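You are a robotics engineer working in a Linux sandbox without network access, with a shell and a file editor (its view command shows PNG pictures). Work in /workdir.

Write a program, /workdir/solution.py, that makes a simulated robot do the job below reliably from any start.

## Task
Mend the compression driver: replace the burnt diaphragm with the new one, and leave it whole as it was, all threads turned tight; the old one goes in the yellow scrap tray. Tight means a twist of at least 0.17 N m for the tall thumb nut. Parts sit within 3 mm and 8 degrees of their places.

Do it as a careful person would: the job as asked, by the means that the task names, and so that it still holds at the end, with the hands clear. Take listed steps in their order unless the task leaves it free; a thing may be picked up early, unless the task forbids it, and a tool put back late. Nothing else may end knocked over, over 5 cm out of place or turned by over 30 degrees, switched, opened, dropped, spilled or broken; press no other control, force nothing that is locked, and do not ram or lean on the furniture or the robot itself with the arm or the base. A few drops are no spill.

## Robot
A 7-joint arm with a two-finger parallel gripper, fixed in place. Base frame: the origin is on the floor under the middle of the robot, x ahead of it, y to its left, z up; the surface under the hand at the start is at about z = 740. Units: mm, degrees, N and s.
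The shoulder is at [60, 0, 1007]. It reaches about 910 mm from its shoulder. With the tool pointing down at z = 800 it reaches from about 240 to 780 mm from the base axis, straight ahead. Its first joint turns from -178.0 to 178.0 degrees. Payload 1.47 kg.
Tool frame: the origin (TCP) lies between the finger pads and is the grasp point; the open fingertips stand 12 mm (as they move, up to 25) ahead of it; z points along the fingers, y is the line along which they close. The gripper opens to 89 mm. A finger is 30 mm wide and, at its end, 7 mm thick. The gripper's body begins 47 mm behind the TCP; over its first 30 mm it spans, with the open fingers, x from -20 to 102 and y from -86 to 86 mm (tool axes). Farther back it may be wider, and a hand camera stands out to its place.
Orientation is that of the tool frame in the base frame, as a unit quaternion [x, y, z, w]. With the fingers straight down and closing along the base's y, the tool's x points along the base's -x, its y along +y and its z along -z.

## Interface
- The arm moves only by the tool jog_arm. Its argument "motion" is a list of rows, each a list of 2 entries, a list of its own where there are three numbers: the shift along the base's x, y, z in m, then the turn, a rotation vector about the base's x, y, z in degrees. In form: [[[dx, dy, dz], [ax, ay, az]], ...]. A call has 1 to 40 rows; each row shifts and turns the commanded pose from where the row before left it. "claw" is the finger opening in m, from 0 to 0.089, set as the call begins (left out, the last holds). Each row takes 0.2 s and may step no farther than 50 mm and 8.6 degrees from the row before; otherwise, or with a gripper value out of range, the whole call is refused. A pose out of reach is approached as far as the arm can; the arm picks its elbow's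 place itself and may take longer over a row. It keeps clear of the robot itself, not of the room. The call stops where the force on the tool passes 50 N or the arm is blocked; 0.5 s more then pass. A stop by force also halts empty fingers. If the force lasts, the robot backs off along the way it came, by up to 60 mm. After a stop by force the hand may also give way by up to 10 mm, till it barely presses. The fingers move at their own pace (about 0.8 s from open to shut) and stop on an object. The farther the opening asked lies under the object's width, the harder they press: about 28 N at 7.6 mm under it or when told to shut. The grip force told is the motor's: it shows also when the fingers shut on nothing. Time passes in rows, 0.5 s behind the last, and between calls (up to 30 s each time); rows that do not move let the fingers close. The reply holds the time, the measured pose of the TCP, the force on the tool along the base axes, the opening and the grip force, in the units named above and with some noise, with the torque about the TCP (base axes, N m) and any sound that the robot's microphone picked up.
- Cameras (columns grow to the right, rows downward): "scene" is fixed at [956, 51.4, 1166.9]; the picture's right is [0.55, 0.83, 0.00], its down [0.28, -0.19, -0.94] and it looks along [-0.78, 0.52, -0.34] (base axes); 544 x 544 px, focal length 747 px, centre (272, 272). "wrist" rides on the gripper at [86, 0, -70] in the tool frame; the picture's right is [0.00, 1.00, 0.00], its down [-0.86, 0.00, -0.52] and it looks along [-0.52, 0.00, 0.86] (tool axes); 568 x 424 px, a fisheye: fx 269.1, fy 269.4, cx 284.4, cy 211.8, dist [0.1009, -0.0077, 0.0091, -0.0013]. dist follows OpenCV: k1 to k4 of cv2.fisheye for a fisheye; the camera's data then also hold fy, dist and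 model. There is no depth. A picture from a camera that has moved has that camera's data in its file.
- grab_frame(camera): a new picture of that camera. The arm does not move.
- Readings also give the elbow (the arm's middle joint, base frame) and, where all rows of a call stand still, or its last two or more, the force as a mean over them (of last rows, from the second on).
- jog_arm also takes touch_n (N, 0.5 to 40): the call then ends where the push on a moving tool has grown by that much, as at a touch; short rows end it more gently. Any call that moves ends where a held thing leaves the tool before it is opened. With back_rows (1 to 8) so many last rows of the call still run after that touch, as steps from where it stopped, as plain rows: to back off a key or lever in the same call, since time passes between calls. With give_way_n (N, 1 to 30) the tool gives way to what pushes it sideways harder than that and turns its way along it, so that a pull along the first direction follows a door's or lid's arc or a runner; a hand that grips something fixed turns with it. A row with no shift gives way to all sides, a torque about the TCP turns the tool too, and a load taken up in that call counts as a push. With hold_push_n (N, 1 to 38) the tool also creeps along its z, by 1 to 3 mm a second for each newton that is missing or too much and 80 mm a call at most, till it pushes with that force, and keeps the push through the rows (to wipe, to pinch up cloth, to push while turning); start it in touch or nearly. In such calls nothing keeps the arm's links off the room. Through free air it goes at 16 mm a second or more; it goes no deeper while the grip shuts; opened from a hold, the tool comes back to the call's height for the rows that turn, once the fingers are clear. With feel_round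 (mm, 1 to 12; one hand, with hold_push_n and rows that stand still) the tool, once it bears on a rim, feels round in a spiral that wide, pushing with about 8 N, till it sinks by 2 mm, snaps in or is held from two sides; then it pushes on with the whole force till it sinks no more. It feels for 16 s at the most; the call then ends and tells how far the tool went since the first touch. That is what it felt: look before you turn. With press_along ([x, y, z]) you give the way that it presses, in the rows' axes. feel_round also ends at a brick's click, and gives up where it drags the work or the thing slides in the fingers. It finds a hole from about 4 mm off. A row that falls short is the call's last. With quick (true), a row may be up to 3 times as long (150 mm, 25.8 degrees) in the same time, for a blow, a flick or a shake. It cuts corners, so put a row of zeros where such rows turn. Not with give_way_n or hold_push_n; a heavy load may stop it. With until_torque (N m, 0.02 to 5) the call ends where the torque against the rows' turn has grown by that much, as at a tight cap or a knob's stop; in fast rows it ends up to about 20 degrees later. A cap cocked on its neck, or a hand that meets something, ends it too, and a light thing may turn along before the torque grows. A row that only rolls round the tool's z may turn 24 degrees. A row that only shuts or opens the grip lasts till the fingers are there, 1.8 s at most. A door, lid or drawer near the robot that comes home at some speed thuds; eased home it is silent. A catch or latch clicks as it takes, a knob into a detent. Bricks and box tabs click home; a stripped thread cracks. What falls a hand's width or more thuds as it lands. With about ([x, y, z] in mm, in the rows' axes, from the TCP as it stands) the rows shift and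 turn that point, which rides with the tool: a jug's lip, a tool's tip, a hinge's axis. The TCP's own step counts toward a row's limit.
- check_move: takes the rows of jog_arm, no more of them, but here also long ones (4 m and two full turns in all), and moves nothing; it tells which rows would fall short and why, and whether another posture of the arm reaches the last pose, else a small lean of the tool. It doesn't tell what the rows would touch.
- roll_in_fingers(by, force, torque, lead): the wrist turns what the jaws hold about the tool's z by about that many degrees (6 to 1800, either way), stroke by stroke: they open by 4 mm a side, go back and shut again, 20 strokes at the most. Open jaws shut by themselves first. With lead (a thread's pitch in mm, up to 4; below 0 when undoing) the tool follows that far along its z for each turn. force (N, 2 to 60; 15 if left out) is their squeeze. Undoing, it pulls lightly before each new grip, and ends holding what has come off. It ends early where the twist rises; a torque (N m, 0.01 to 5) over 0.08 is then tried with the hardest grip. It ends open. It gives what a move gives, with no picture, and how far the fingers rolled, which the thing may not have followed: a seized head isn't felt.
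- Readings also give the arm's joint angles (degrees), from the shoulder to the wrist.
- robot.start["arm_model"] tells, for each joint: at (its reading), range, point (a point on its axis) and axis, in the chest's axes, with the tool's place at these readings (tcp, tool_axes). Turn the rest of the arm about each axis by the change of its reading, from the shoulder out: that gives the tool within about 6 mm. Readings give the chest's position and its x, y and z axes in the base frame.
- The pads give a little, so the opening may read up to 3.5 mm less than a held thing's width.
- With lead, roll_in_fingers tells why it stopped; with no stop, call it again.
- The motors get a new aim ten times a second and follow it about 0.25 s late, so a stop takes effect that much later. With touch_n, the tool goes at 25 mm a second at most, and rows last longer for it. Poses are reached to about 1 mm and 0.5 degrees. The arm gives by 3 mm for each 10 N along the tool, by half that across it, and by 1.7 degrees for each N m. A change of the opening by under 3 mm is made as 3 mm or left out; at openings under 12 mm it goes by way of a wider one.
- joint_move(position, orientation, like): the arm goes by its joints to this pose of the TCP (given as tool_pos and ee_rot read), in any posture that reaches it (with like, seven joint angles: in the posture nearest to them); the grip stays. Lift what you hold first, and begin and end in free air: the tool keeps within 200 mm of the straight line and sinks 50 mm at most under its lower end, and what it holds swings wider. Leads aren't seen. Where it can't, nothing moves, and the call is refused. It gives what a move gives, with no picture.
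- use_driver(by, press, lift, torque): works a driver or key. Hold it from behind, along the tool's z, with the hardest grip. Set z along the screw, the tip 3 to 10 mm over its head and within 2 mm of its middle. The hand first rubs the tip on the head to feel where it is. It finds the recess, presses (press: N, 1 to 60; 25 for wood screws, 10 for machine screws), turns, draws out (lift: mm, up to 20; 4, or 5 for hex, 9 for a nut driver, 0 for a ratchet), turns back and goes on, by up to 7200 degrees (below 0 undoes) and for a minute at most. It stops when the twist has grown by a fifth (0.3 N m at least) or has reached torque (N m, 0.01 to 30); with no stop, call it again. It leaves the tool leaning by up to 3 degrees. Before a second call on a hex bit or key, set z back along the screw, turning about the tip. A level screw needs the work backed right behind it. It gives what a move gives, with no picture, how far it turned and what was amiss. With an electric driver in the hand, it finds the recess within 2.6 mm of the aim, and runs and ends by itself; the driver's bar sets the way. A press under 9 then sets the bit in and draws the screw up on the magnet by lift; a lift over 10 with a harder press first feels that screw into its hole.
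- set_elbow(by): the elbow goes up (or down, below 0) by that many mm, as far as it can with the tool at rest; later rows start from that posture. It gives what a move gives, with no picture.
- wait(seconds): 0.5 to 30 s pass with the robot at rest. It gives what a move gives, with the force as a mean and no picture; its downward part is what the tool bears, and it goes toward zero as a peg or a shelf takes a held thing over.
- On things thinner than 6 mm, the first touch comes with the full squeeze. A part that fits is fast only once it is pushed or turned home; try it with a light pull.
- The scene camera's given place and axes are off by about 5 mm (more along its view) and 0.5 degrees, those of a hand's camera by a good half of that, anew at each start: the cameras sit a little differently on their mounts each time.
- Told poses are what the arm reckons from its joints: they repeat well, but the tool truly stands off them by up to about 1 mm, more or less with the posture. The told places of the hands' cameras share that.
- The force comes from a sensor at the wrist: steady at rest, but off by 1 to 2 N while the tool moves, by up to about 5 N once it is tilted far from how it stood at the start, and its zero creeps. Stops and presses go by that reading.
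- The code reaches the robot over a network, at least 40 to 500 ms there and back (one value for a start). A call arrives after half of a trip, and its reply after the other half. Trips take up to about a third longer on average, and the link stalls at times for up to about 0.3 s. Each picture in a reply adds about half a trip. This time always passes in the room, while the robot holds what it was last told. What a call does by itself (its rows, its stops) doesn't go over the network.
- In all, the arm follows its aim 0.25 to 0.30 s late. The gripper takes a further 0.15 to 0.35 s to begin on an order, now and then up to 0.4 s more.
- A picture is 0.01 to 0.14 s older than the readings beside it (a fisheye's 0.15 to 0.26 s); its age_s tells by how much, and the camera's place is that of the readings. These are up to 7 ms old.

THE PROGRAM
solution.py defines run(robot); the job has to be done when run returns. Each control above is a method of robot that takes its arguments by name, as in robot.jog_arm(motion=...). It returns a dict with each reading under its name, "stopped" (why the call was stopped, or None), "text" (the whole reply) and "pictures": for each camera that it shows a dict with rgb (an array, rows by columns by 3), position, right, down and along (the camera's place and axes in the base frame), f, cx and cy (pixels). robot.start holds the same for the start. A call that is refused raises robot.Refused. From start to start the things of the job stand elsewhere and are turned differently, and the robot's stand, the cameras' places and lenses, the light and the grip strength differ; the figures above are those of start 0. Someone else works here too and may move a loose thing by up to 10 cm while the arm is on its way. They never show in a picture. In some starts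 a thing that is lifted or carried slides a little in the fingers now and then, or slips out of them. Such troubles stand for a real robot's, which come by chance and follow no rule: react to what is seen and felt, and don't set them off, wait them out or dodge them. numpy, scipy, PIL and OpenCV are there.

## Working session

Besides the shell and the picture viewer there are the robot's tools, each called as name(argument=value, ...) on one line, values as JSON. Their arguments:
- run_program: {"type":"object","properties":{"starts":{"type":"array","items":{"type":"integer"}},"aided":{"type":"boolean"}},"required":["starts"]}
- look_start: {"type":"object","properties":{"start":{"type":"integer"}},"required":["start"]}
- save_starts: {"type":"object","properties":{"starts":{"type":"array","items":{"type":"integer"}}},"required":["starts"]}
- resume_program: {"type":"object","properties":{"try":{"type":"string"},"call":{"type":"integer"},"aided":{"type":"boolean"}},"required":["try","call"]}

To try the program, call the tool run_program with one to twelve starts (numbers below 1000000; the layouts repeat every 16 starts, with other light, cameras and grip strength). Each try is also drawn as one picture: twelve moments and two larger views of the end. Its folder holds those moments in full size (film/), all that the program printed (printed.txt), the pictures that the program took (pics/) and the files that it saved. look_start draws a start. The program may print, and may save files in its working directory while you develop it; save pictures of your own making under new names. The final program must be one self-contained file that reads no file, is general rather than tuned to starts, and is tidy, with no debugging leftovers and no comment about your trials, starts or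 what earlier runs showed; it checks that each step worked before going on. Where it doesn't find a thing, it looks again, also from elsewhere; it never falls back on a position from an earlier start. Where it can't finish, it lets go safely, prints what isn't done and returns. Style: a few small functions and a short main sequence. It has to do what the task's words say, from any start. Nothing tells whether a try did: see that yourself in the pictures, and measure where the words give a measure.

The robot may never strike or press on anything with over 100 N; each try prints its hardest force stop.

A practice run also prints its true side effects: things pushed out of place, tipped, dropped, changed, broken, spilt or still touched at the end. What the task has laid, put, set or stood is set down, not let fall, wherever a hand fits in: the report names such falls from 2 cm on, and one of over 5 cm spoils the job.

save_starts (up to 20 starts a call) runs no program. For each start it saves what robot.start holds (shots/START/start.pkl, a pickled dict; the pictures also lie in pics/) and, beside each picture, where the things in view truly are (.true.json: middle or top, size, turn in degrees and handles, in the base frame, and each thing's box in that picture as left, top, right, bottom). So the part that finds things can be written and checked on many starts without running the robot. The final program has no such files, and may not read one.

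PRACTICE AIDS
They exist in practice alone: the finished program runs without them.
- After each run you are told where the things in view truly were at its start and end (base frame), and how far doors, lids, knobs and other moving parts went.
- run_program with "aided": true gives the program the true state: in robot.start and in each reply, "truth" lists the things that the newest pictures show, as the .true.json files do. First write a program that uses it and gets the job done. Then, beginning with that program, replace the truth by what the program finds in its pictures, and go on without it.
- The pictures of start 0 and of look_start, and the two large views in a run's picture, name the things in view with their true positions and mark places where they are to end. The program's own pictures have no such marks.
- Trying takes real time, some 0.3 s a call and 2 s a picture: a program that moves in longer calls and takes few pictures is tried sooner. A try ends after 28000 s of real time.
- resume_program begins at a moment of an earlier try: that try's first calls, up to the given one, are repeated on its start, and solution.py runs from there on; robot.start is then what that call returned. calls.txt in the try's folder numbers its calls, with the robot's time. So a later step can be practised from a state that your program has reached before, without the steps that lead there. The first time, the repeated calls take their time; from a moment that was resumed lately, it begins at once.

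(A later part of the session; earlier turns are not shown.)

View /workdir/pics/m_scene1.png

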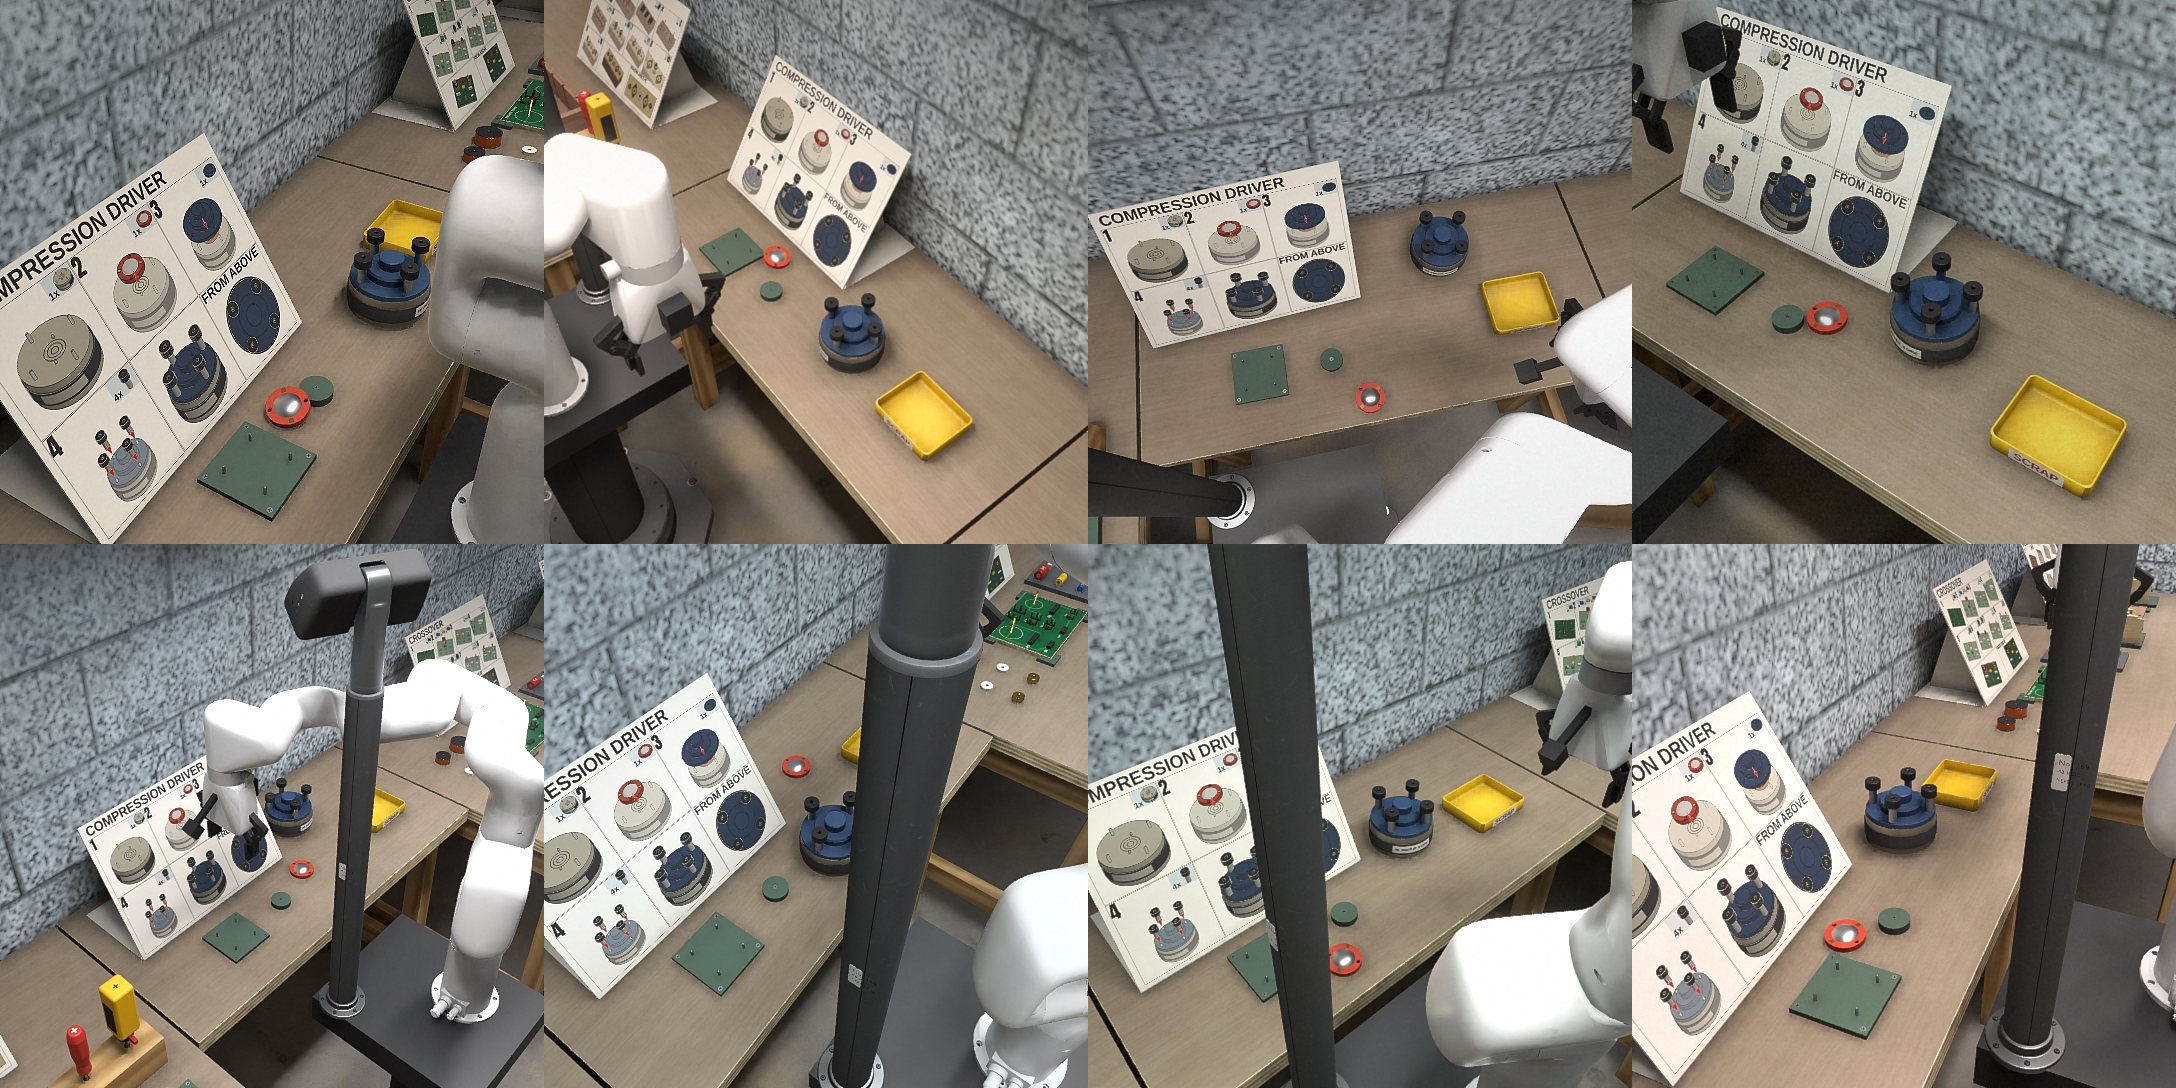

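View /workdir/pics/m_wrist1.png

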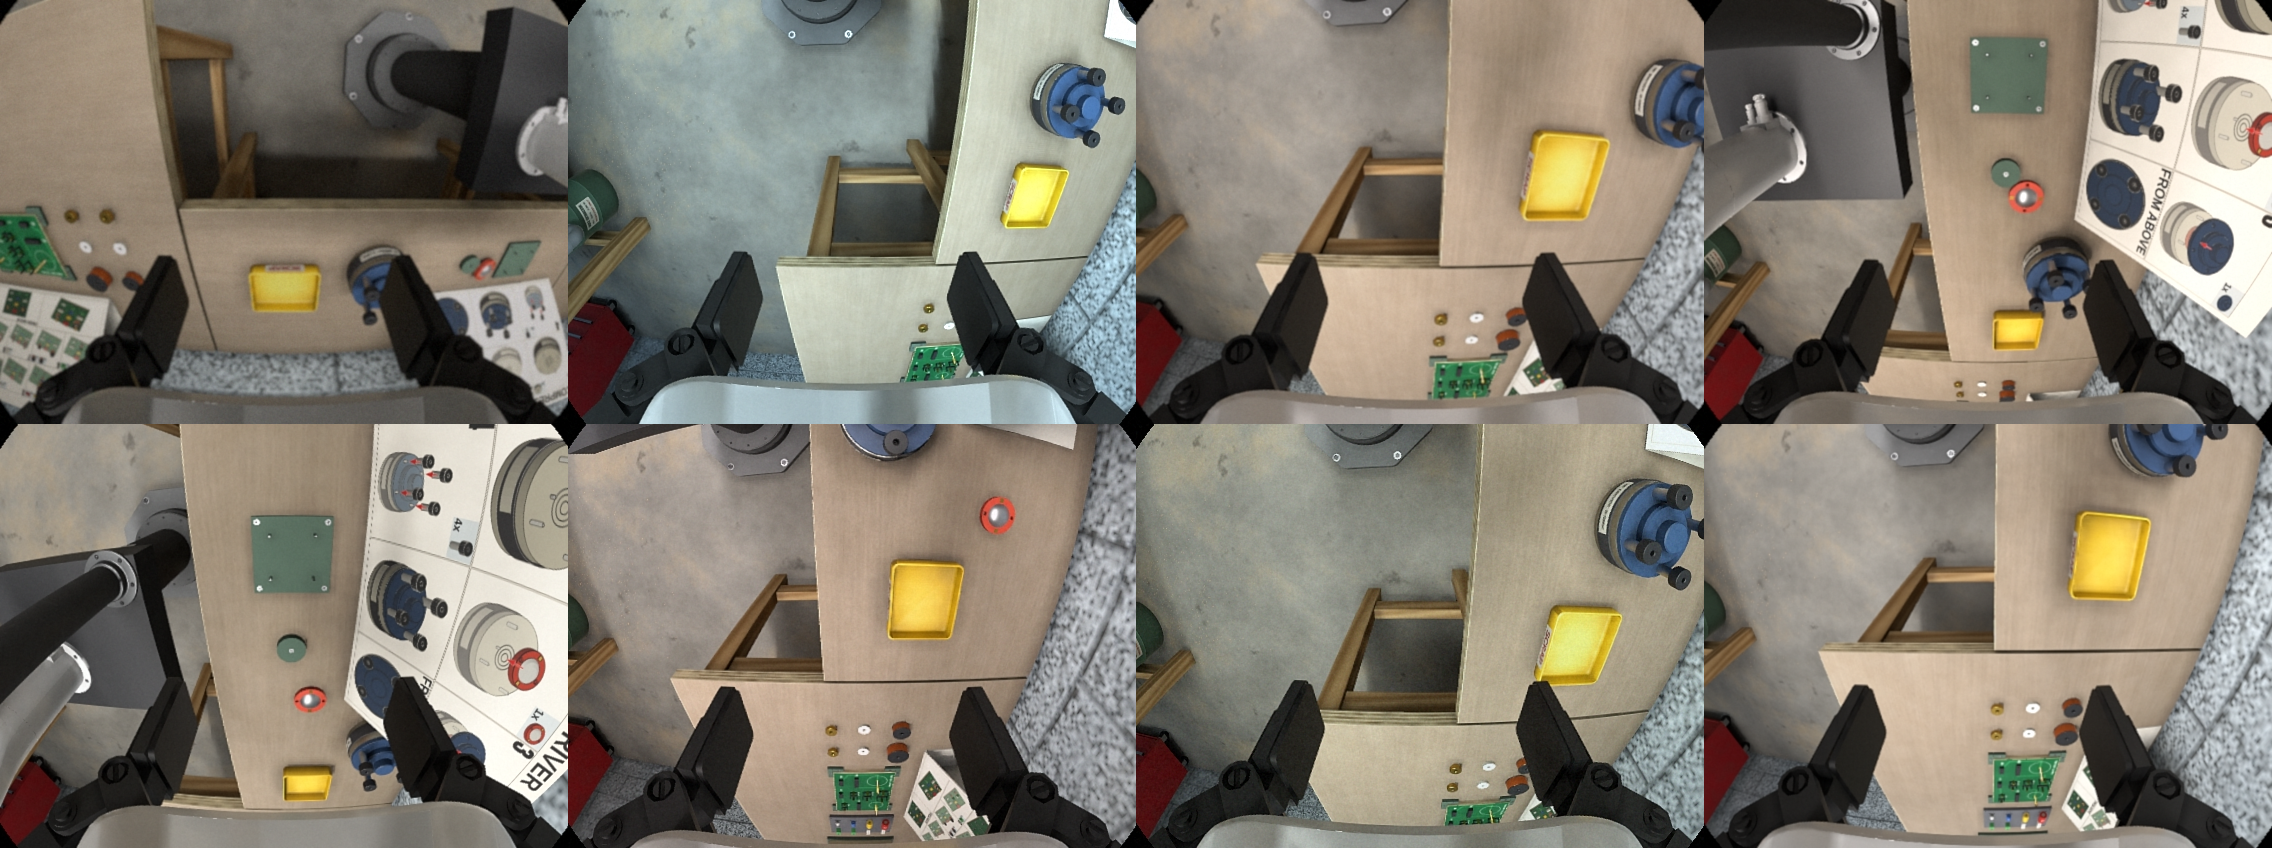

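```bash
cd /workdir; python3 -c "
import pickle,json
for s in range(16):
    seen={}
    for c in ('scene','wrist'):
        for t in json.load(open(f'shots/{s}/pics/000_{c}.true.json'))['things']:
            t.pop('box',None)
            if t['name'] in('new diaphragm','yellow scrap tray','leaflet'): seen[t['name']]=t
    print(s,*[{k:v for k,v in t.items() if k not in('size',)} for t in seen.values()],sep='\n   ')
"
python3 -c "
from PIL import Image
im=Image.open('shots/8/pics/000_scene.png').crop((0,130,360,544)).resize((1080,1242),Image.LANCZOS); im.save('pics/a.png')"
```

```text
0
   {'name': 'new diaphragm', 'centre': [144.0, 495.0, 748.0], 'yaw': 69.0, 'tilt': 0, 'foot_top_z': [740.0, 756.0]}
   {'name': 'yellow scrap tray', 'top': [505.0, 472.0, 744.0], 'yaw': 0.0}
   {'name': 'leaflet', 'centre': [12.0, 649.0, 873.0], 'yaw': 0.0, 'tilt': 0, 'foot_top_z': [740.0, 1005.0]}
1
   {'name': 'new diaphragm', 'centre': [-74.0, 483.0, 748.0], 'yaw': 60.0, 'tilt': 0, 'foot_top_z': [740.0, 756.0]}
   {'name': 'yellow scrap tray', 'top': [355.0, 572.0, 744.0], 'yaw': 0.0}
   {'name': 'leaflet', 'centre': [-164.0, 737.0, 873.0], 'yaw': 2.0, 'tilt': 0, 'foot_top_z': [740.0, 1005.0]}
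2
   {'name': 'new diaphragm', 'centre': [148.0, 299.0, 748.0], 'yaw': 24.0, 'tilt': 0, 'foot_top_z': [740.0, 756.0]}
   {'name': 'yellow scrap tray', 'top': [455.0, 422.0, 744.0], 'yaw': 0.0}
   {'name': 'leaflet', 'centre': [-67.0, 532.0, 873.0], 'yaw': -1.0, 'tilt': 0, 'foot_top_z': [740.0, 1005.0]}
3
   {'name': 'new diaphragm', 'centre': [381.0, 13.0, 754.0], 'yaw': -179.0, 'tilt': 12, 'foot_top_z': [740.0, 767.0]}
   {'name': 'yellow scrap tray', 'top': [511.0, -261.0, 744.0], 'yaw': 176.0}
4
   {'name': 'new diaphragm', 'centre': [-13.0, 496.0, 754.0], 'yaw': 107.0, 'tilt': 14, 'foot_top_z': [737.0, 772.0]}
   {'name': 'yellow scrap tray', 'top': [405.0, 572.0, 744.0], 'yaw': 0.0}
5
   {'name': 'new diaphragm', 'centre': [29.0, 507.0, 755.0], 'yaw': -130.0, 'tilt': 14, 'foot_top_z': [738.0, 771.0]}
   {'name': 'yellow scrap tray', 'top': [340.0, 649.0, 744.0], 'yaw': 82.0}
6
   {'name': 'new diaphragm', 'centre': [70.0, 416.0, 748.0], 'yaw': -147.0, 'tilt': 0, 'foot_top_z': [740.0, 756.0]}
   {'name': 'yellow scrap tray', 'top': [405.0, 522.0, 744.0], 'yaw': 0.0}
7
   {'name': 'new diaphragm', 'centre': [-55.0, 374.0, 753.0], 'yaw': 0.0, 'tilt': 10, 'foot_top_z': [739.0, 766.0]}
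   {'name': 'yellow scrap tray', 'top': [405.0, 472.0, 744.0], 'yaw': 0.0}
8
   {'name': 'new diaphragm', 'centre': [347.0, -19.0, 754.0], 'yaw': 133.0, 'tilt': 13, 'foot_top_z': [738.0, 771.0]}
   {'name': 'yellow scrap tray', 'top': [372.0, -455.0, 744.0], 'yaw': -90.0}
9
   {'name': 'new diaphragm', 'centre': [49.0, 494.0, 752.0], 'yaw': -133.0, 'tilt': 9, 'foot_top_z': [739.0, 765.0]}
   {'name': 'yellow scrap tray', 'top': [505.0, 472.0, 744.0], 'yaw': 0.0}
10
   {'name': 'new diaphragm', 'centre': [174.0, 297.0, 748.0], 'yaw': -142.0, 'tilt': 0, 'foot_top_z': [740.0, 756.0]}
   {'name': 'yellow scrap tray', 'top': [505.0, 422.0, 744.0], 'yaw': 0.0}
11
   {'name': 'new diaphragm', 'centre': [157.0, 416.0, 748.0], 'yaw': -92.0, 'tilt': 0, 'foot_top_z': [740.0, 756.0]}
   {'name': 'yellow scrap tray', 'top': [505.0, 422.0, 744.0], 'yaw': 0.0}
   {'name': 'leaflet', 'centre': [-12.0, 595.0, 873.0], 'yaw': 1.0, 'tilt': 0, 'foot_top_z': [740.0, 1005.0]}
12
   {'name': 'new diaphragm', 'centre': [124.0, 466.0, 748.0], 'yaw': 180.0, 'tilt': 0, 'foot_top_z': [740.0, 756.0]}
   {'name': 'yellow scrap tray', 'top': [405.0, 472.0, 744.0], 'yaw': 0.0}
   {'name': 'leaflet', 'centre': [-85.0, 622.0, 873.0], 'yaw': 0.0, 'tilt': 0, 'foot_top_z': [740.0, 1005.0]}
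13
   {'name': 'new diaphragm', 'centre': [314.0, 578.0, 748.0], 'yaw': -3.0, 'tilt': 0, 'foot_top_z': [740.0, 756.0]}
   {'name': 'yellow scrap tray', 'top': [455.0, 472.0, 744.0], 'yaw': 0.0}
14
   {'name': 'new diaphragm', 'centre': [58.0, 314.0, 748.0], 'yaw': 34.0, 'tilt': 0, 'foot_top_z': [740.0, 756.0]}
   {'name': 'yellow scrap tray', 'top': [505.0, 422.0, 744.0], 'yaw': 0.0}
15
   {'name': 'new diaphragm', 'centre': [-36.0, 431.0, 748.0], 'yaw': -22.0, 'tilt': 0, 'foot_top_z': [740.0, 756.0]}
   {'name': 'yellow scrap tray', 'top': [405.0, 422.0, 744.0], 'yaw': 0.0}
```

View /workdir/pics/a.png

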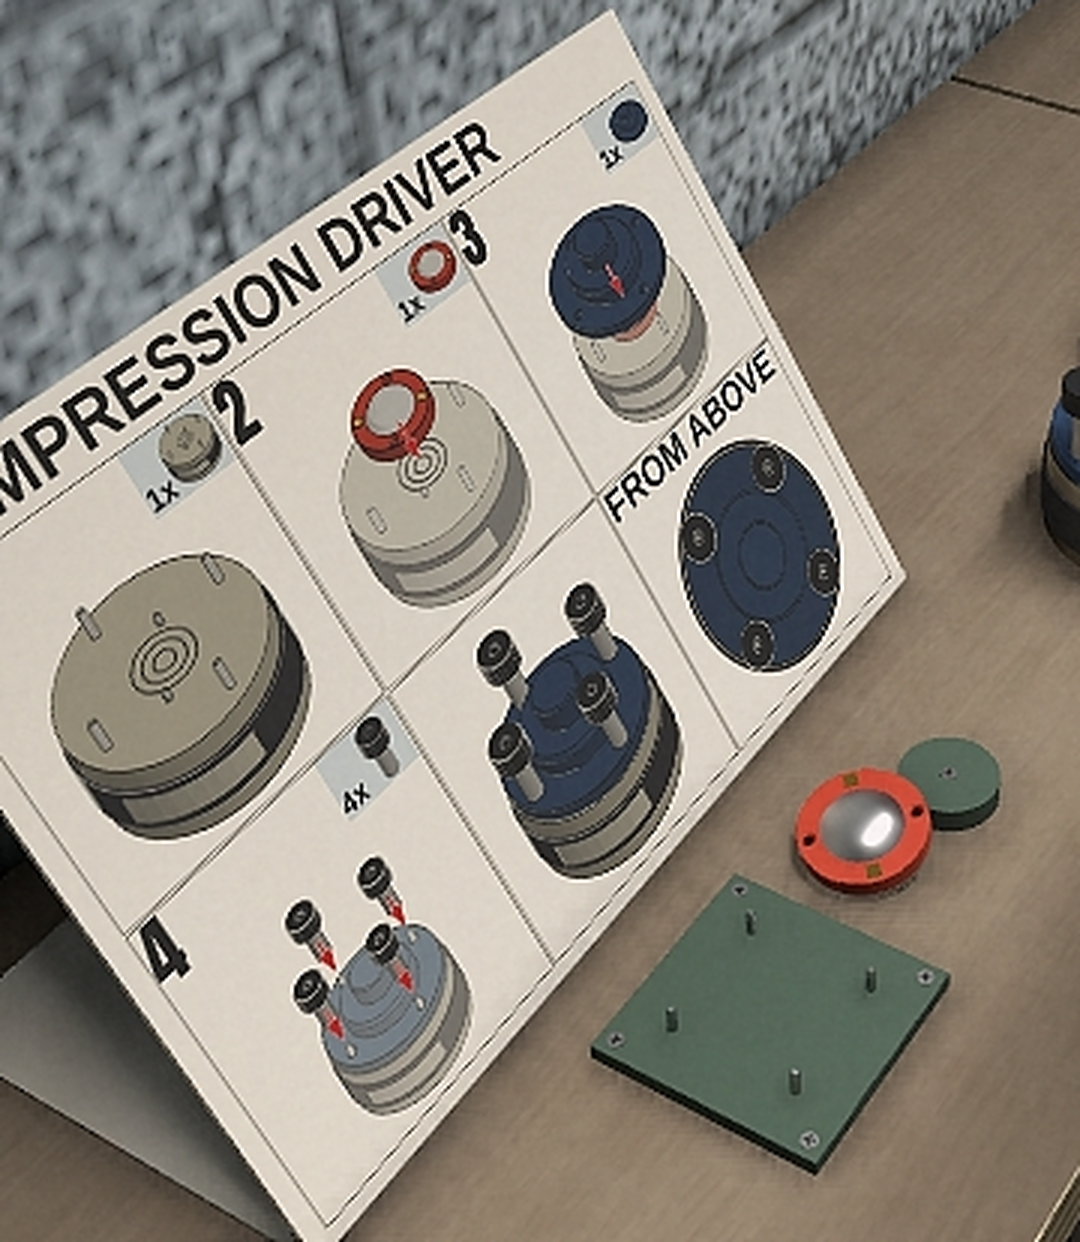

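look_start(start=5)

```text
time_s: 0.0
tool_pos: [382.5, 372.5, 1064.5]
ee_rot: [0.001, 1.0, 0.0, 0.0]
ft_force: [0.0, 0.0, 0.0]
moment: [0.0, 0.0, 0.0]
finger_gap: 88.9
finger_force: 0.0
joint angles: [48.5, 2.6, 0.6, 97.8, 0.0, 79.5, -130.8]
elbow: [103.0, 50.0, 1297.2]
chest position: [0.0, 0.1, 1007.0]
chest axes: [[1.0, -0.0004, 0.0], [0.0004, 1.0, 0.0], [0.0, 0.0, 1.0]]
pictures: runs/002_start5/pics/000_scene.png, runs/002_start5/pics/000_wrist.png
```

```bash
mkdir -p /workdir/dev; cd /workdir; cat > dev/base.py <<'EOF'
import math, pickle
import numpy as np, cv2
from scipy.spatial.transform import Rotation as Rot

def down(yaw):
    c, s = math.cos(math.radians(yaw)), math.sin(math.radians(yaw))
    return np.array([[c, s, 0], [s, -c, 0], [0, 0, -1.0]])

class Arm:
    def __init__(self, robot):
        self.robot = robot
        self.n = 0
        self.take(robot.start)
        self.cp, self.cR = self.p.copy(), self.R.copy()
    def take(self, r):
        self.r = r
        self.p = np.array(r["tool_pos"], float)
        self.R = Rot.from_quat(r["ee_rot"]).as_matrix()
        return r
    def rows(self, p, R, step=40, turn=8):
        d = np.asarray(p, float) - self.p
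        w = Rot.from_matrix(R @ self.R.T).as_rotvec(degrees=True)
        n = max(1, int(math.ceil(max(np.linalg.norm(d) / step, np.linalg.norm(w) / turn))))
        return [[list(d / n / 1000), list(w / n)]] * n
    def move(self, p, R=None, step=40, **kw):
        R = self.R if R is None else R
        rows = self.rows(p, R, step)
        for i in range(0, len(rows), 40):
            r = self.take(self.robot.jog_arm(motion=rows[i:i+40], **kw))
        print("move", np.round(p,1), "->", self.p, r["stopped"], r["ft_force"], r["finger_gap"], list(r.get("pictures",{})), r["time_s"])
        return r
    def snap(self, name, cam="wrist"):
        r = self.robot.grab_frame(camera=cam)
        pickle.dump(r, open(name + ".pkl", "wb"))
        return r
def truth(r, name):
    return [t for t in r["truth"] if t["name"] == name]
EOF
cat > dev/e1.py <<'EOF'
def run(robot):
    a = Arm(robot)
    print(robot.start["truth"])
    r = a.move([200, 430, 1000], down(170))
    print(r["text"]); print(r.keys())
    r = a.move([160, 480, 830], down(180))
    r = a.snap("a1"); print(r["text"]); print(r.keys())
    a.move([150, 495, 790], down(180)); a.snap("a2")
    a.move([150, 470, 900], down(180))
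    a.move([350, 519, 900], down(180)); a.snap("a3")
    a.move([350, 519, 870], down(180),claw=0.04); a.snap("a4")
    a.move([350, 519, 950], down(180),claw=0.089)
    a.move([0, 440, 950], down(180))
    a.move([-20, 440, 820], down(180)); a.snap("a5")
    a.move([100, 400, 950], down(180))
    print(robot.check_move(motion=[[[0,0,-0.1],[0,0,90]],[[0,0,0],[0,0,-90]],[[0,0,0],[0,0,-120]],[[0,0,0],[0,0,-120]]]))
EOF
cat dev/base.py dev/e1.py > solution.py
```

```text
(no output)
```

run_program(starts=[0], aided=true)

```text
start 0: the program ran to its end; ended at 17 s after 16 calls; force stops 0; side effects: none; picture: runs/003_start0/film.png
truly, at the start (base frame, mm): compression driver middle [332.0, 519.0, 773.0], turned -48.0 degrees; new diaphragm middle [144.0, 495.0, 748.0], turned 69.0 degrees; driver cover middle [332.0, 519.0, 809.0], turned -48.0 degrees; tall thumb nut middle [285.0, 521.0, 819.0], turned -48.0 degrees; tall thumb nut middle [329.0, 472.0, 819.0], turned -48.0 degrees; tall thumb nut middle [378.0, 516.0, 819.0], turned -48.0 degrees; tall thumb nut middle [334.0, 566.0, 819.0], turned -48.0 degrees; yellow scrap tray top [505.0, 472.0, 744.0], turned 0.0 degrees; scrap tray middle [505.0, 472.0, 754.0], turned 0.0 degrees; leaflet middle [12.0, 649.0, 873.0], turned 0.0 degrees
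truly, at the end (base frame, mm): compression driver middle [332.0, 519.0, 773.0], turned -48.0 degrees; new diaphragm middle [144.0, 495.0, 748.0], turned 69.0 degrees; driver cover middle [332.0, 519.0, 809.0], turned -48.0 degrees; tall thumb nut middle [285.0, 521.0, 819.0], turned -48.0 degrees; tall thumb nut middle [329.0, 472.0, 819.0], turned -48.0 degrees; tall thumb nut middle [378.0, 516.0, 819.0], turned -48.0 degrees; tall thumb nut middle [334.0, 566.0, 819.0], turned -48.0 degrees; yellow scrap tray top [505.0, 472.0, 744.0], turned 0.0 degrees; leaflet middle [12.0, 649.0, 873.0], turned 0.0 degrees
t the tool's z of: [270.0, -70.0]
chest position: [-0.0, -0.0, 1007.1]
chest axes: [[1.0, 0.0, 0.0], [0.0, 1.0, 0.0], [0.0, 0.0, 1.0]]
dict_keys(['stopped', 'text', 'time_s', 'tool_pos', 'ee_rot', 'ft_force', 'moment', 'finger_gap', 'finger_force', 'joint angles', 'elbow', "joints allow a turn about the tool's z of", 'chest position', 'chest axes', 'truth', 'pictures'])
move [160 480 830] -> [160.2 480.1 830.7] None [0.8, 0.5, -0.1] 88.8 [] 2.9
taken
dict_keys(['stopped', 'text', 'taken', 'truth', 'pictures'])
move [150 495 790] -> [149.7 495.1 789.2] None [0.3, 0.1, 0.3] 88.8 [] 4.2
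move [150 470 900] -> [150.2 468.9 899.9] None [-0.1, -0.5, -0.7] 88.8 [] 5.7
move [350 519 900] -> [349.8 520.7 899.7] None [0.4, 0.3, -0.4] 88.8 [] 7.5
move [350 519 870] -> [350.2 518.4 870.4] None [0.0, -0.1, -0.6] 39.6 [] 9.2
move [350 519 950] -> [350.3 518.9 949.8] None [0.4, 0.0, -0.1] 88.3 [] 11.0
move [  0 440 950] -> [-2.000e-01  4.396e+02  9.499e+02] None [0.1, 0.0, -0.4] 88.3 [] 13.6
move [-20 440 820] -> [-19.6 440.1 819.5] None [0.3, -0.4, -0.4] 88.3 [] 15.0
move [100 400 950] -> [ 99.3 400.1 951.3] None [0.0, -0.1, 0.1] 88.3 [] 16.9
{'stopped': None, 'text': 'every row is in reach', 'every row is in reach': '', 'truth': [{'name': 'compression driver', 'centre': [332.0, 519.0, 773.0], 'size': [120.0, 120.0, 66.0], 'yaw': -48.0, 'tilt': 0, 'foot_top_z': [740.0, 806.0]}, {'name': 'new diaphragm', 'centre': [144.0, 495.0, 748.0], 'size': [55.0, 55.0, 16.0], 'yaw': 69.0, 'tilt': 0, 'foot_top_z': [740.0, 756.0]}, {'name': 'driver cover', 'centre': [332.0, 519.0, 809.0], 'size': [113.0, 113.0, 38.0], 'yaw': -48.0, 'tilt': 0, 'foot_top_z': [790.0, 827.0]}, {'name': 'tall thumb nut', 'centre': [285.0, 521.0, 819.0], 'size': [25.0, 25.0, 42.0], 'yaw': -48.0, 'tilt': 0, 'foot_top_z': [798.0, 840.0]}, {'name': 'tall thumb nut', 'centre': [329.0, 472.0, 819.0], 'size': [25.0, 25.0, 42.0], 'yaw': -48.0, 'tilt': 0, 'foot_top_z': [798.0, 840.0]}, {'name': 'tall thumb nut', 'centre': [378.0, 516.0, 819.0], 'size': [25.0, 25.0, 42.0], 'yaw': -48.0, 'tilt': 0, 'foot_top_z': [798.0, 840.0]}, {'name': 'tall thumb nut', 'centre': [334.0, 566.0, 819.0], 'size': [25.0, 25.0, 42.0], 'yaw': -48.0, 'tilt': 0, 'foot_top_z': [798.0, 840.0]}, {'name': 'yellow scrap tray', 'top': [505.0, 472.0, 744.0], 'size': [120.0, 100.0], 'yaw': 0.0}, {'name': 'leaflet', 'centre': [12.0, 649.0, 873.0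], 'size': [420.0, 193.0, 265.0], 'yaw': 0.0, 'tilt': 0, 'foot_top_z': [740.0, 1005.0]}], 'pictures': {}}
```

```bash
cd /workdir; ls runs/003_start0 runs/003_start0/*/; head -c 5000 runs/003_start0/printed.txt | tail -c 3500; cat runs/003_start0/calls.txt | cut -c1-200; cat > dev/mont.py <<'EOF'
import sys
from PIL import Image
out, cols, sc = sys.argv[1], int(sys.argv[2]), float(sys.argv[3])
ims=[Image.open(f).convert('RGB') for f in sys.argv[4:]]
w=int(max(i.width for i in ims)*sc); h=int(max(i.height for i in ims)*sc)
M=Image.new('RGB',(w*cols,h*((len(ims)+cols-1)//cols)))
for k,i in enumerate(ims): M.paste(i.resize((int(i.width*sc),int(i.height*sc)),Image.LANCZOS),((k%cols)*w,(k//cols)*h))
M.save(out)
EOF
python3 dev/mont.py pics/a.png 2 1.7 $(ls runs/003_start0/pics/*wrist.png | tail -5)
```

```text
runs/003_start0:
a1.pkl
a2.pkl
a3.pkl
a4.pkl
a5.pkl
calls.txt
film
film.png
pics
printed.txt
solution.py

runs/003_start0/film/:
00_0s.png
01_0s.png
02_6s.png
03_6s.png
04_6s.png
05_11s.png
06_11s.png
07_17s.png
08_17s.png
09_17s.png
10_17s.png
11_17s.png

runs/003_start0/pics/:
000_scene.json
000_scene.png
000_wrist.json
000_wrist.png
003_wrist.json
003_wrist.png
005_wrist.json
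005_wrist.png
009_wrist.json
009_wrist.png
011_wrist.json
011_wrist.png
016_wrist.json
016_wrist.png
 'centre': [378.0, 516.0, 819.0], 'size': [25.0, 25.0, 42.0], 'yaw': -48.0, 'tilt': 0, 'foot_top_z': [798.0, 840.0]}, {'name': 'tall thumb nut', 'centre': [334.0, 566.0, 819.0], 'size': [25.0, 25.0, 42.0], 'yaw': -48.0, 'tilt': 0, 'foot_top_z': [798.0, 840.0]}, {'name': 'yellow scrap tray', 'top': [505.0, 472.0, 744.0], 'size': [120.0, 100.0], 'yaw': 0.0}, {'name': 'scrap tray', 'centre': [505.0, 472.0, 754.0], 'size': [130.0, 110.0, 28.0], 'yaw': 0.0, 'tilt': 0, 'foot_top_z': [740.0, 768.0]}, {'name': 'leaflet', 'centre': [12.0, 649.0, 873.0], 'size': [420.0, 193.0, 265.0], 'yaw': 0.0, 'tilt': 0, 'foot_top_z': [740.0, 1005.0]}]
move [ 200  430 1000] -> [ 199.3  430.1 1000. ] None [-0.3, 0.0, -0.3] 88.8 [] 1.3
time_s: 1.3
tool_pos: [199.3, 430.1, 1000.0]
ee_rot: [0.086, 0.996, -0.002, 0.0]
ft_force: [-0.3, 0.0, -0.3]
moment: [0.01, -0.04, 0.0]
finger_gap: 88.8
finger_force: 0.1
joint angles: [65.0, -4.3, 6.9, 116.2, 0.5, 68.3, -98.5]
elbow: [67.1, 29.8, 1303.0]
joints allow a turn about the tool's z of: [270.0, -70.0]
chest position: [-0.0, -0.0, 1007.1]
chest axes: [[1.0, 0.0, 0.0], [0.0, 1.0, 0.0], [0.0, 0.0, 1.0]]
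dict_keys(['stopped', 'text', 'time_s', 'tool_pos', 'ee_rot', 'ft_force', 'moment', 'finger_gap', 'finger_force', 'joint angles', 'elbow', "joints allow a turn about the tool's z of", 'chest position', 'chest axes', 'truth', 'pictures'])
move [160 480 830] -> [160.2 480.1 830.7] None [0.8, 0.5, -0.1] 88.8 [] 2.9
taken
dict_keys(['stopped', 'text', 'taken', 'truth', 'pictures'])
move [150 495 790] -> [149.7 495.1 789.2] None [0.3, 0.1, 0.3] 88.8 [] 4.2
move [150 470 900] -> [150.2 468.9 899.9] None [-0.1, -0.5, -0.7] 88.8 [] 5.7
move [350 519 900] -> [349.8 520.7 899.7] None [0.4, 0.3, -0.4] 88.8 [] 7.5
move [350 519 870] -> [350.2 518.4 870.4] None [0.0, -0.1, -0.6] 39.6 [] 9.2
move [350 519 950] -> [350.3 518.9 949.8] None [0.4, 0.0, -0.1] 88.3 [] 11.0
move [  0 440 950] -> [-2.000e-01  4.396e+02  9.499e+02] None [0.1, 0.0, -0.4] 88.3 [] 13.6
move [-20 440 820] -> [-19.6 440.1 819.5] None [0.3, -0.4, -0.4] 88.3 [] 15.0
move [100 400 950] -> [ 99.3 400.1 951.3] None [0.0, -0.1, 0.1] 88.3 [] 16.9
{'stopped': None, 'text': 'every row is in reach', 'every row is in reach': '', 'truth': [{'name': 'compression driver', 'centre': [332.0, 519.0, 773.0], 'size': [120.0, 120.0, 66.0], 'yaw': -48.0, 'tilt': 0, 'foot_top_z': [740.0, 806.0]}, {'name': 'new diaphragm', 'centre': [144.0, 495.0, 748.0], 'size': [55.0, 55.0, 16.0], 'yaw': 69.0, 'tilt': 0, 'foot_top_z': [740.0, 756.0]}, {'name': 'driver cover', 'centre': [332.0, 519.0, 809.0], 'size': [113.0, 113.0, 38.0], 'yaw': -48.0, 'tilt': 0, 'foot_top_z': [790.0, 827.0]}, {'name': 'tall thumb nut', 'centre': [285.0, 521.0, 819.0], 'size': [25.0, 25.0, 42.0], 'yaw': -48.0, 'tilt': 0, 'foot_top_z': [798.0, 840.0]}, {'name': 'tall thumb nut', 'centre': [329.0, 472.0, 819.0], 'size': [25.0, 25.0, 42.0], 'yaw': -48.0, 'tilt': 0, 'foot_top_z':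 [798.0, 840.0]}, {'name': 'tall thumb nut', 'centre': [378.0, 516.0, 819.0], 'size': [25.0, 25.0, 42.0], 'yaw': -48.0, 'tilt': 0, 'foot_top_z': [798.0, 840.0]}, {'name': 'tall thumb nut', 'centre': [334.0, 566.0, 819.0], 'size': [25.0, 25.0, 42.0], 'yaw': -48.0, 'tilt': 0, 'foot_top_z': [798.0, 840.0]}, {'name': 'yellow scrap tray', 'top': [505.0, 472.0, 744.0], 'size': [120.0, 100.0], 'yaw': 0.0}, {'name': 'leaflet', 'centre': [12.0, 649.0, 873.0], 'size': [420.0, 193.0, 265.0], 'yaw': 0.0, 'tilt': 0, 'foot_top_z': [740.0, 1005.0]}], 'pictures': {}}
1 1.3 s jog_arm
2 2.9 s jog_arm
3 3.0 s grab_frame
4 4.2 s jog_arm
5 4.3 s grab_frame
6 5.7 s jog_arm
7 7.5 s jog_arm
8 7.6 s grab_frame
9 9.2 s jog_arm
10 9.3 s grab_frame
11 11.0 s jog_arm
12 13.6 s jog_arm
13 15.0 s jog_arm
14 15.2 s grab_frame
15 16.9 s jog_arm
16 16.9 s check_move
```

View /workdir/pics/a.png

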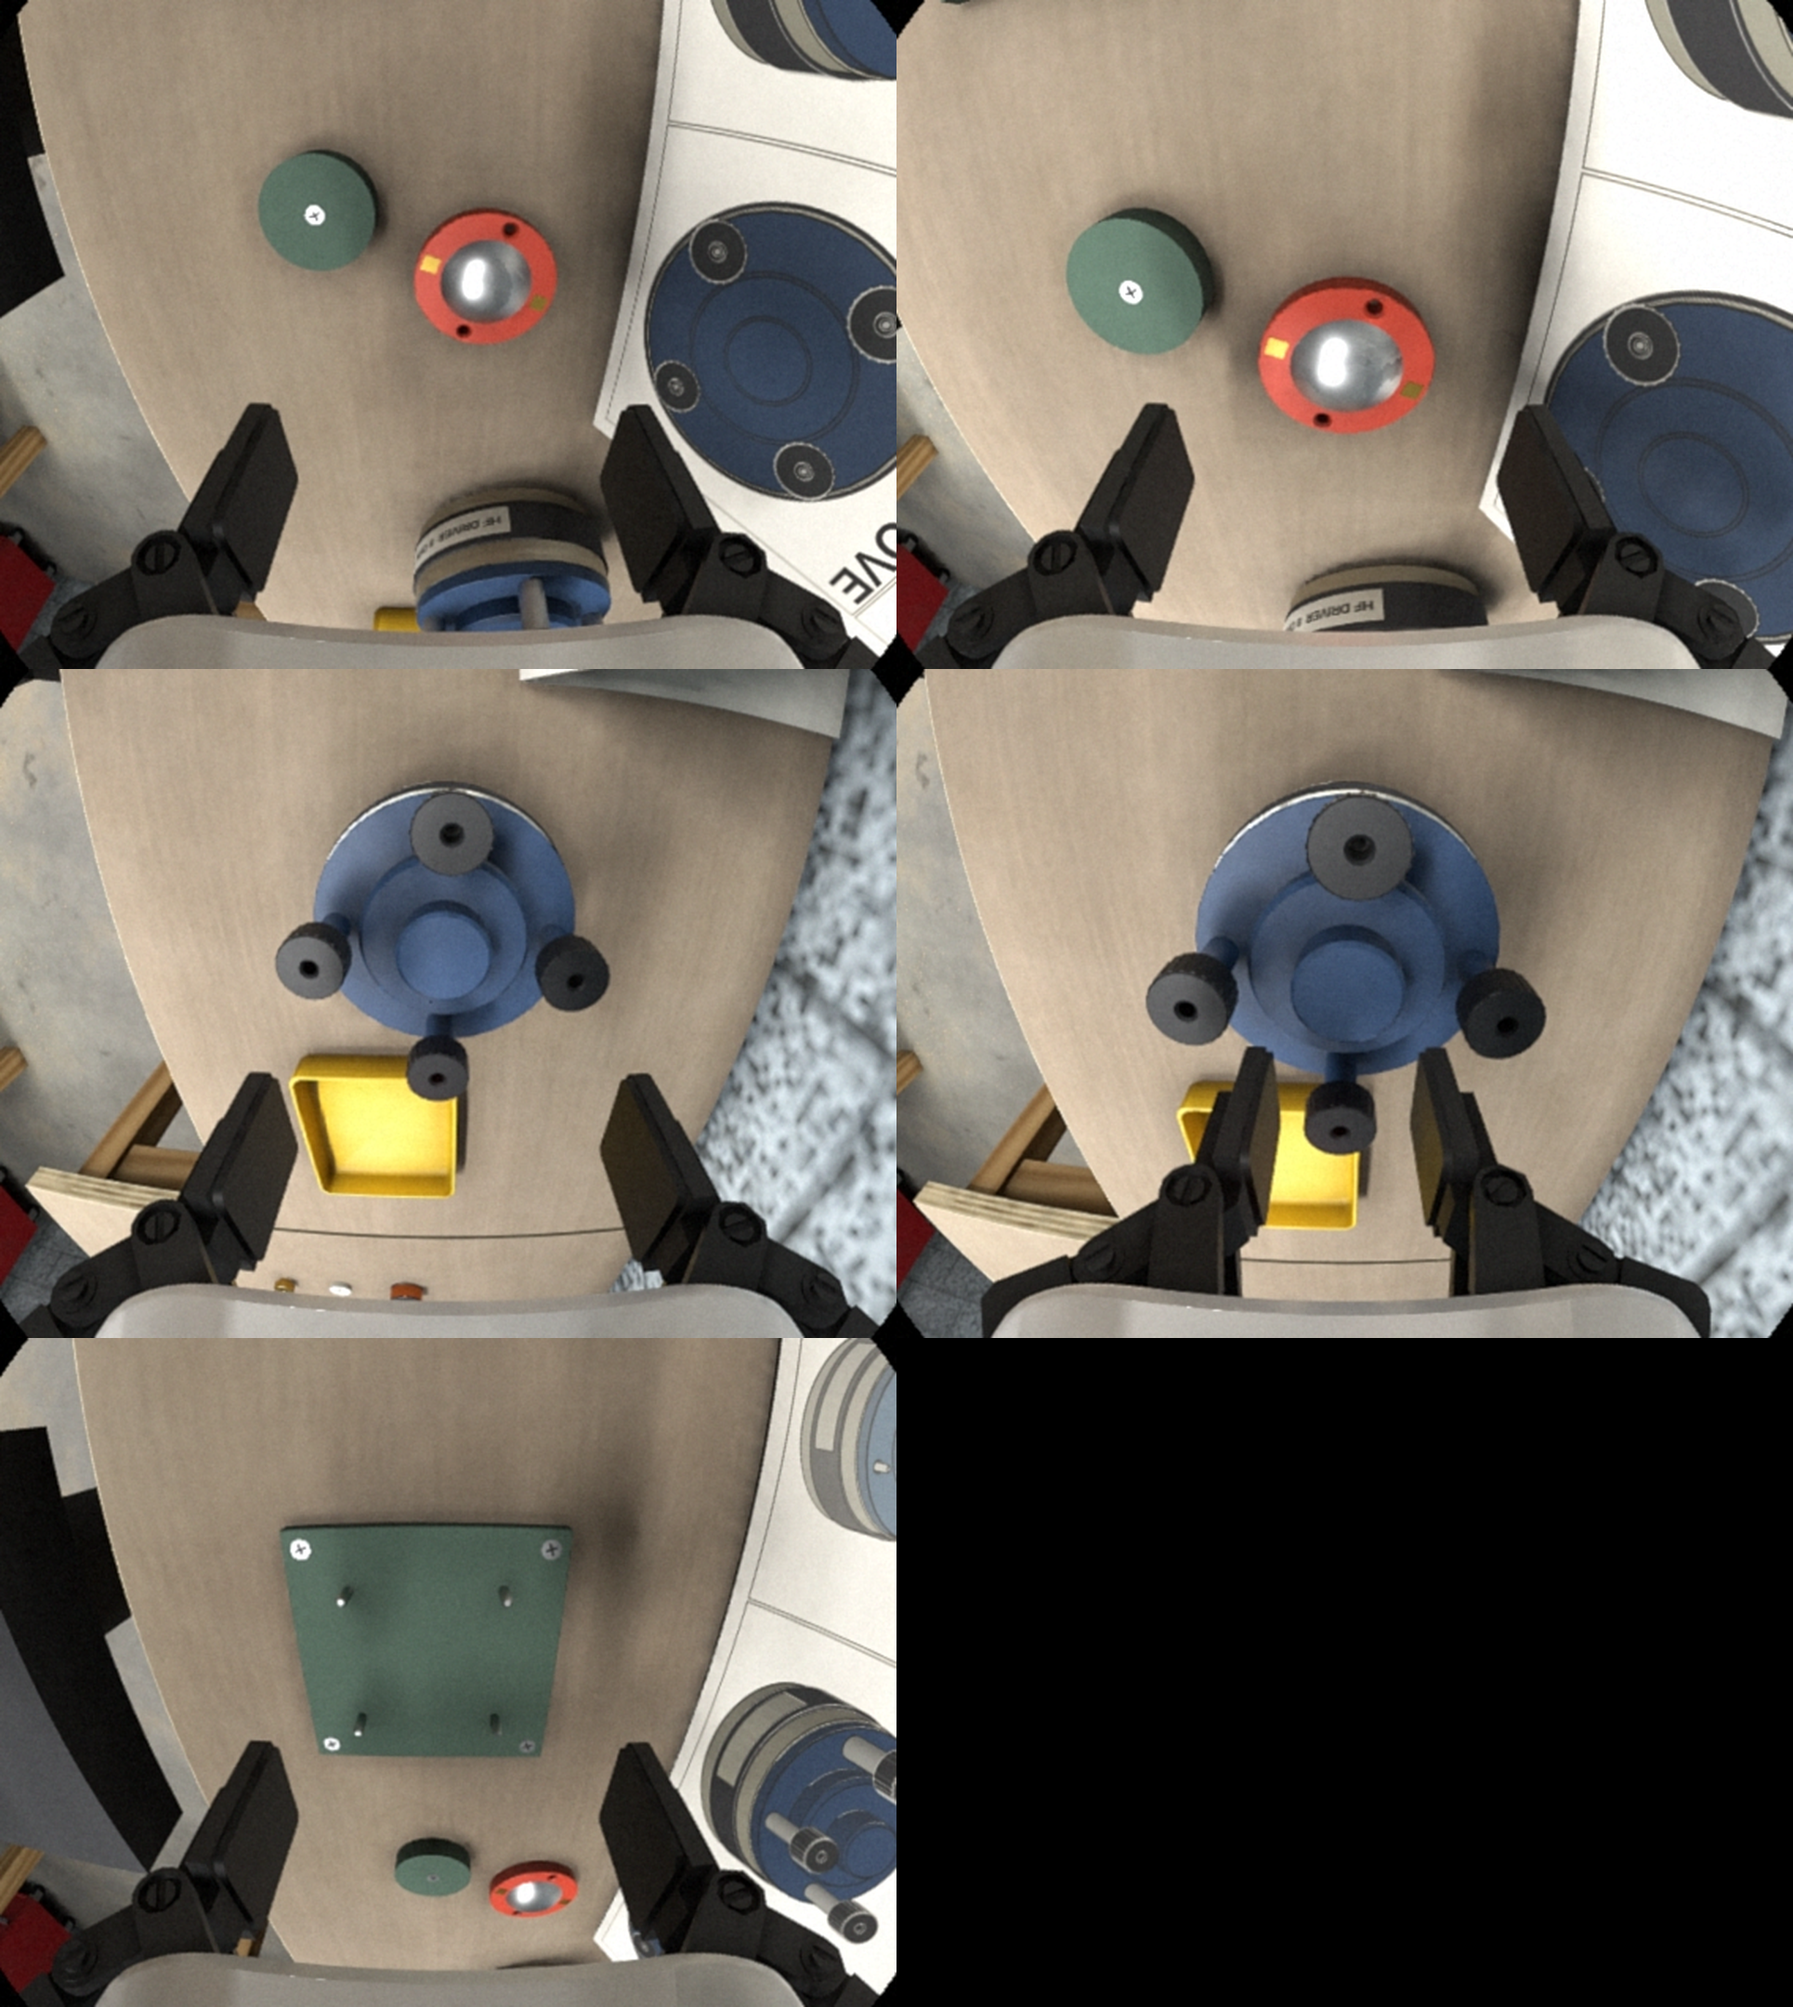

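```bash
cd /workdir; cat > dev/cam.py <<'EOF'
import numpy as np, cv2, pickle, json
from PIL import Image
def load(path):
    d=json.load(open(path.replace('.png','.json'))); d={k:(np.array(v) if isinstance(v,list) else v) for k,v in d.items()}
    d['rgb']=np.array(Image.open(path).convert('RGB')); return d
def axes(c):
    M=np.array([c['right'],c['down'],c['along']],float); u,_,v=np.linalg.svd(M); return u@v
def project(c,P):
    q=(np.asarray(P,float)-c['position'])@axes(c).T
    if c.get('model')=='fisheye':
        r=np.hypot(q[...,0],q[...,1])+1e-9; t=np.arctan2(r,q[...,2]); k=c['dist']; t2=t*t
        s=t*(1+t2*(k[0]+t2*(k[1]+t2*(k[2]+t2*k[3]))))/r
    else: s=1/q[...,2]
    return np.stack([c['cx']+c['f']*s*q[...,0],c['cy']+c.get('fy',c['f'])*s*q[...,1]],-1)
def ray(c,uv):
    uv=np.asarray(uv,float); x=(uv[...,0]-c['cx'])/c['f']; y=(uv[...,1]-c['cy'])/c.get('fy',c['f'])
    if c.get('model')=='fisheye':
        d=np.hypot(x,y)+1e-9; t=d.copy(); k=c['dist']
        for _ in range(20):
            t2=t*t; t=d/(1+t2*(k[0]+t2*(k[1]+t2*(k[2]+t2*k[3]))))
        v=np.stack([x/d*np.sin(t),y/d*np.sin(t),np.cos(t)],-1)
    else:
        v=np.stack([x,y,np.ones_like(x)],-1); v/=np.linalg.norm(v,axis=-1,keepdims=True)
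    return v@axes(c)
def on_plane(c,uv,z):
    v=ray(c,uv); return c['position']+v*((z-c['position'][2])/v[...,2])[...,None]
def ortho(c,centre,z,half,res):
    g=np.arange(-half,half+1e-6,res); X,Y=np.meshgrid(centre[0]+g,centre[1]-g)
    uv=project(c,np.stack([X,Y,np.full_like(X,z)],-1)).astype(np.float32)
    return cv2.remap(c['rgb'],uv[...,0],uv[...,1],cv2.INTER_CUBIC)
def grid(im,centre,half,res,step=10):
    im=im.copy()
    for k in np.arange(-int(half/step)*step,half+1,step):
        p=int(round((k+half)/res)); 
        im[min(p,im.shape[0]-1),::4]=(0,255,0) if k else (255,0,255); im[::4,min(p,im.shape[1]-1)]=(0,255,0) if k else (255,0,255)
    return im
EOF
python3 - <<'EOF'
import sys; sys.path.insert(0,'dev')
from cam import *
P='runs/003_start0/pics/'
ims=[]
for f,c,z,h in (('003',(144,495),750,40),('005',(144,495),750,40),('011',(332,519),840,70),('011',(332,519),798,70),('016',(-50,445),748,70),('011',(332,519),827,70)):
    cam=load(P+f+'_wrist.png'); res=h/300
    ims.append(grid(ortho(cam,c,z,h,res),c,h,res)[:600,:600])
Image.fromarray(np.vstack([np.hstack(ims[:3]),np.hstack(ims[3:])])).save('pics/a.png')
d=pickle.load(open('runs/003_start0/a1.pkl','rb')); print({k:v for k,v in d['pictures']['wrist'].items() if k!='rgb'})
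EOF
```

```text
{'position': array([ 73. , 479.7, 899.8]), 'right': array([0.0025, 1.    , 0.0014]), 'down': array([ 0.8544, -0.0029,  0.5197]), 'along': array([ 5.197e-01, -1.000e-04, -8.544e-01]), 'f': 269.1, 'cx': 284.4, 'cy': 211.8, 'fy': 269.4, 'dist': array([ 0.1009, -0.0077,  0.0091, -0.0013]), 'model': 'fisheye', 'age_s': 0.217}
```

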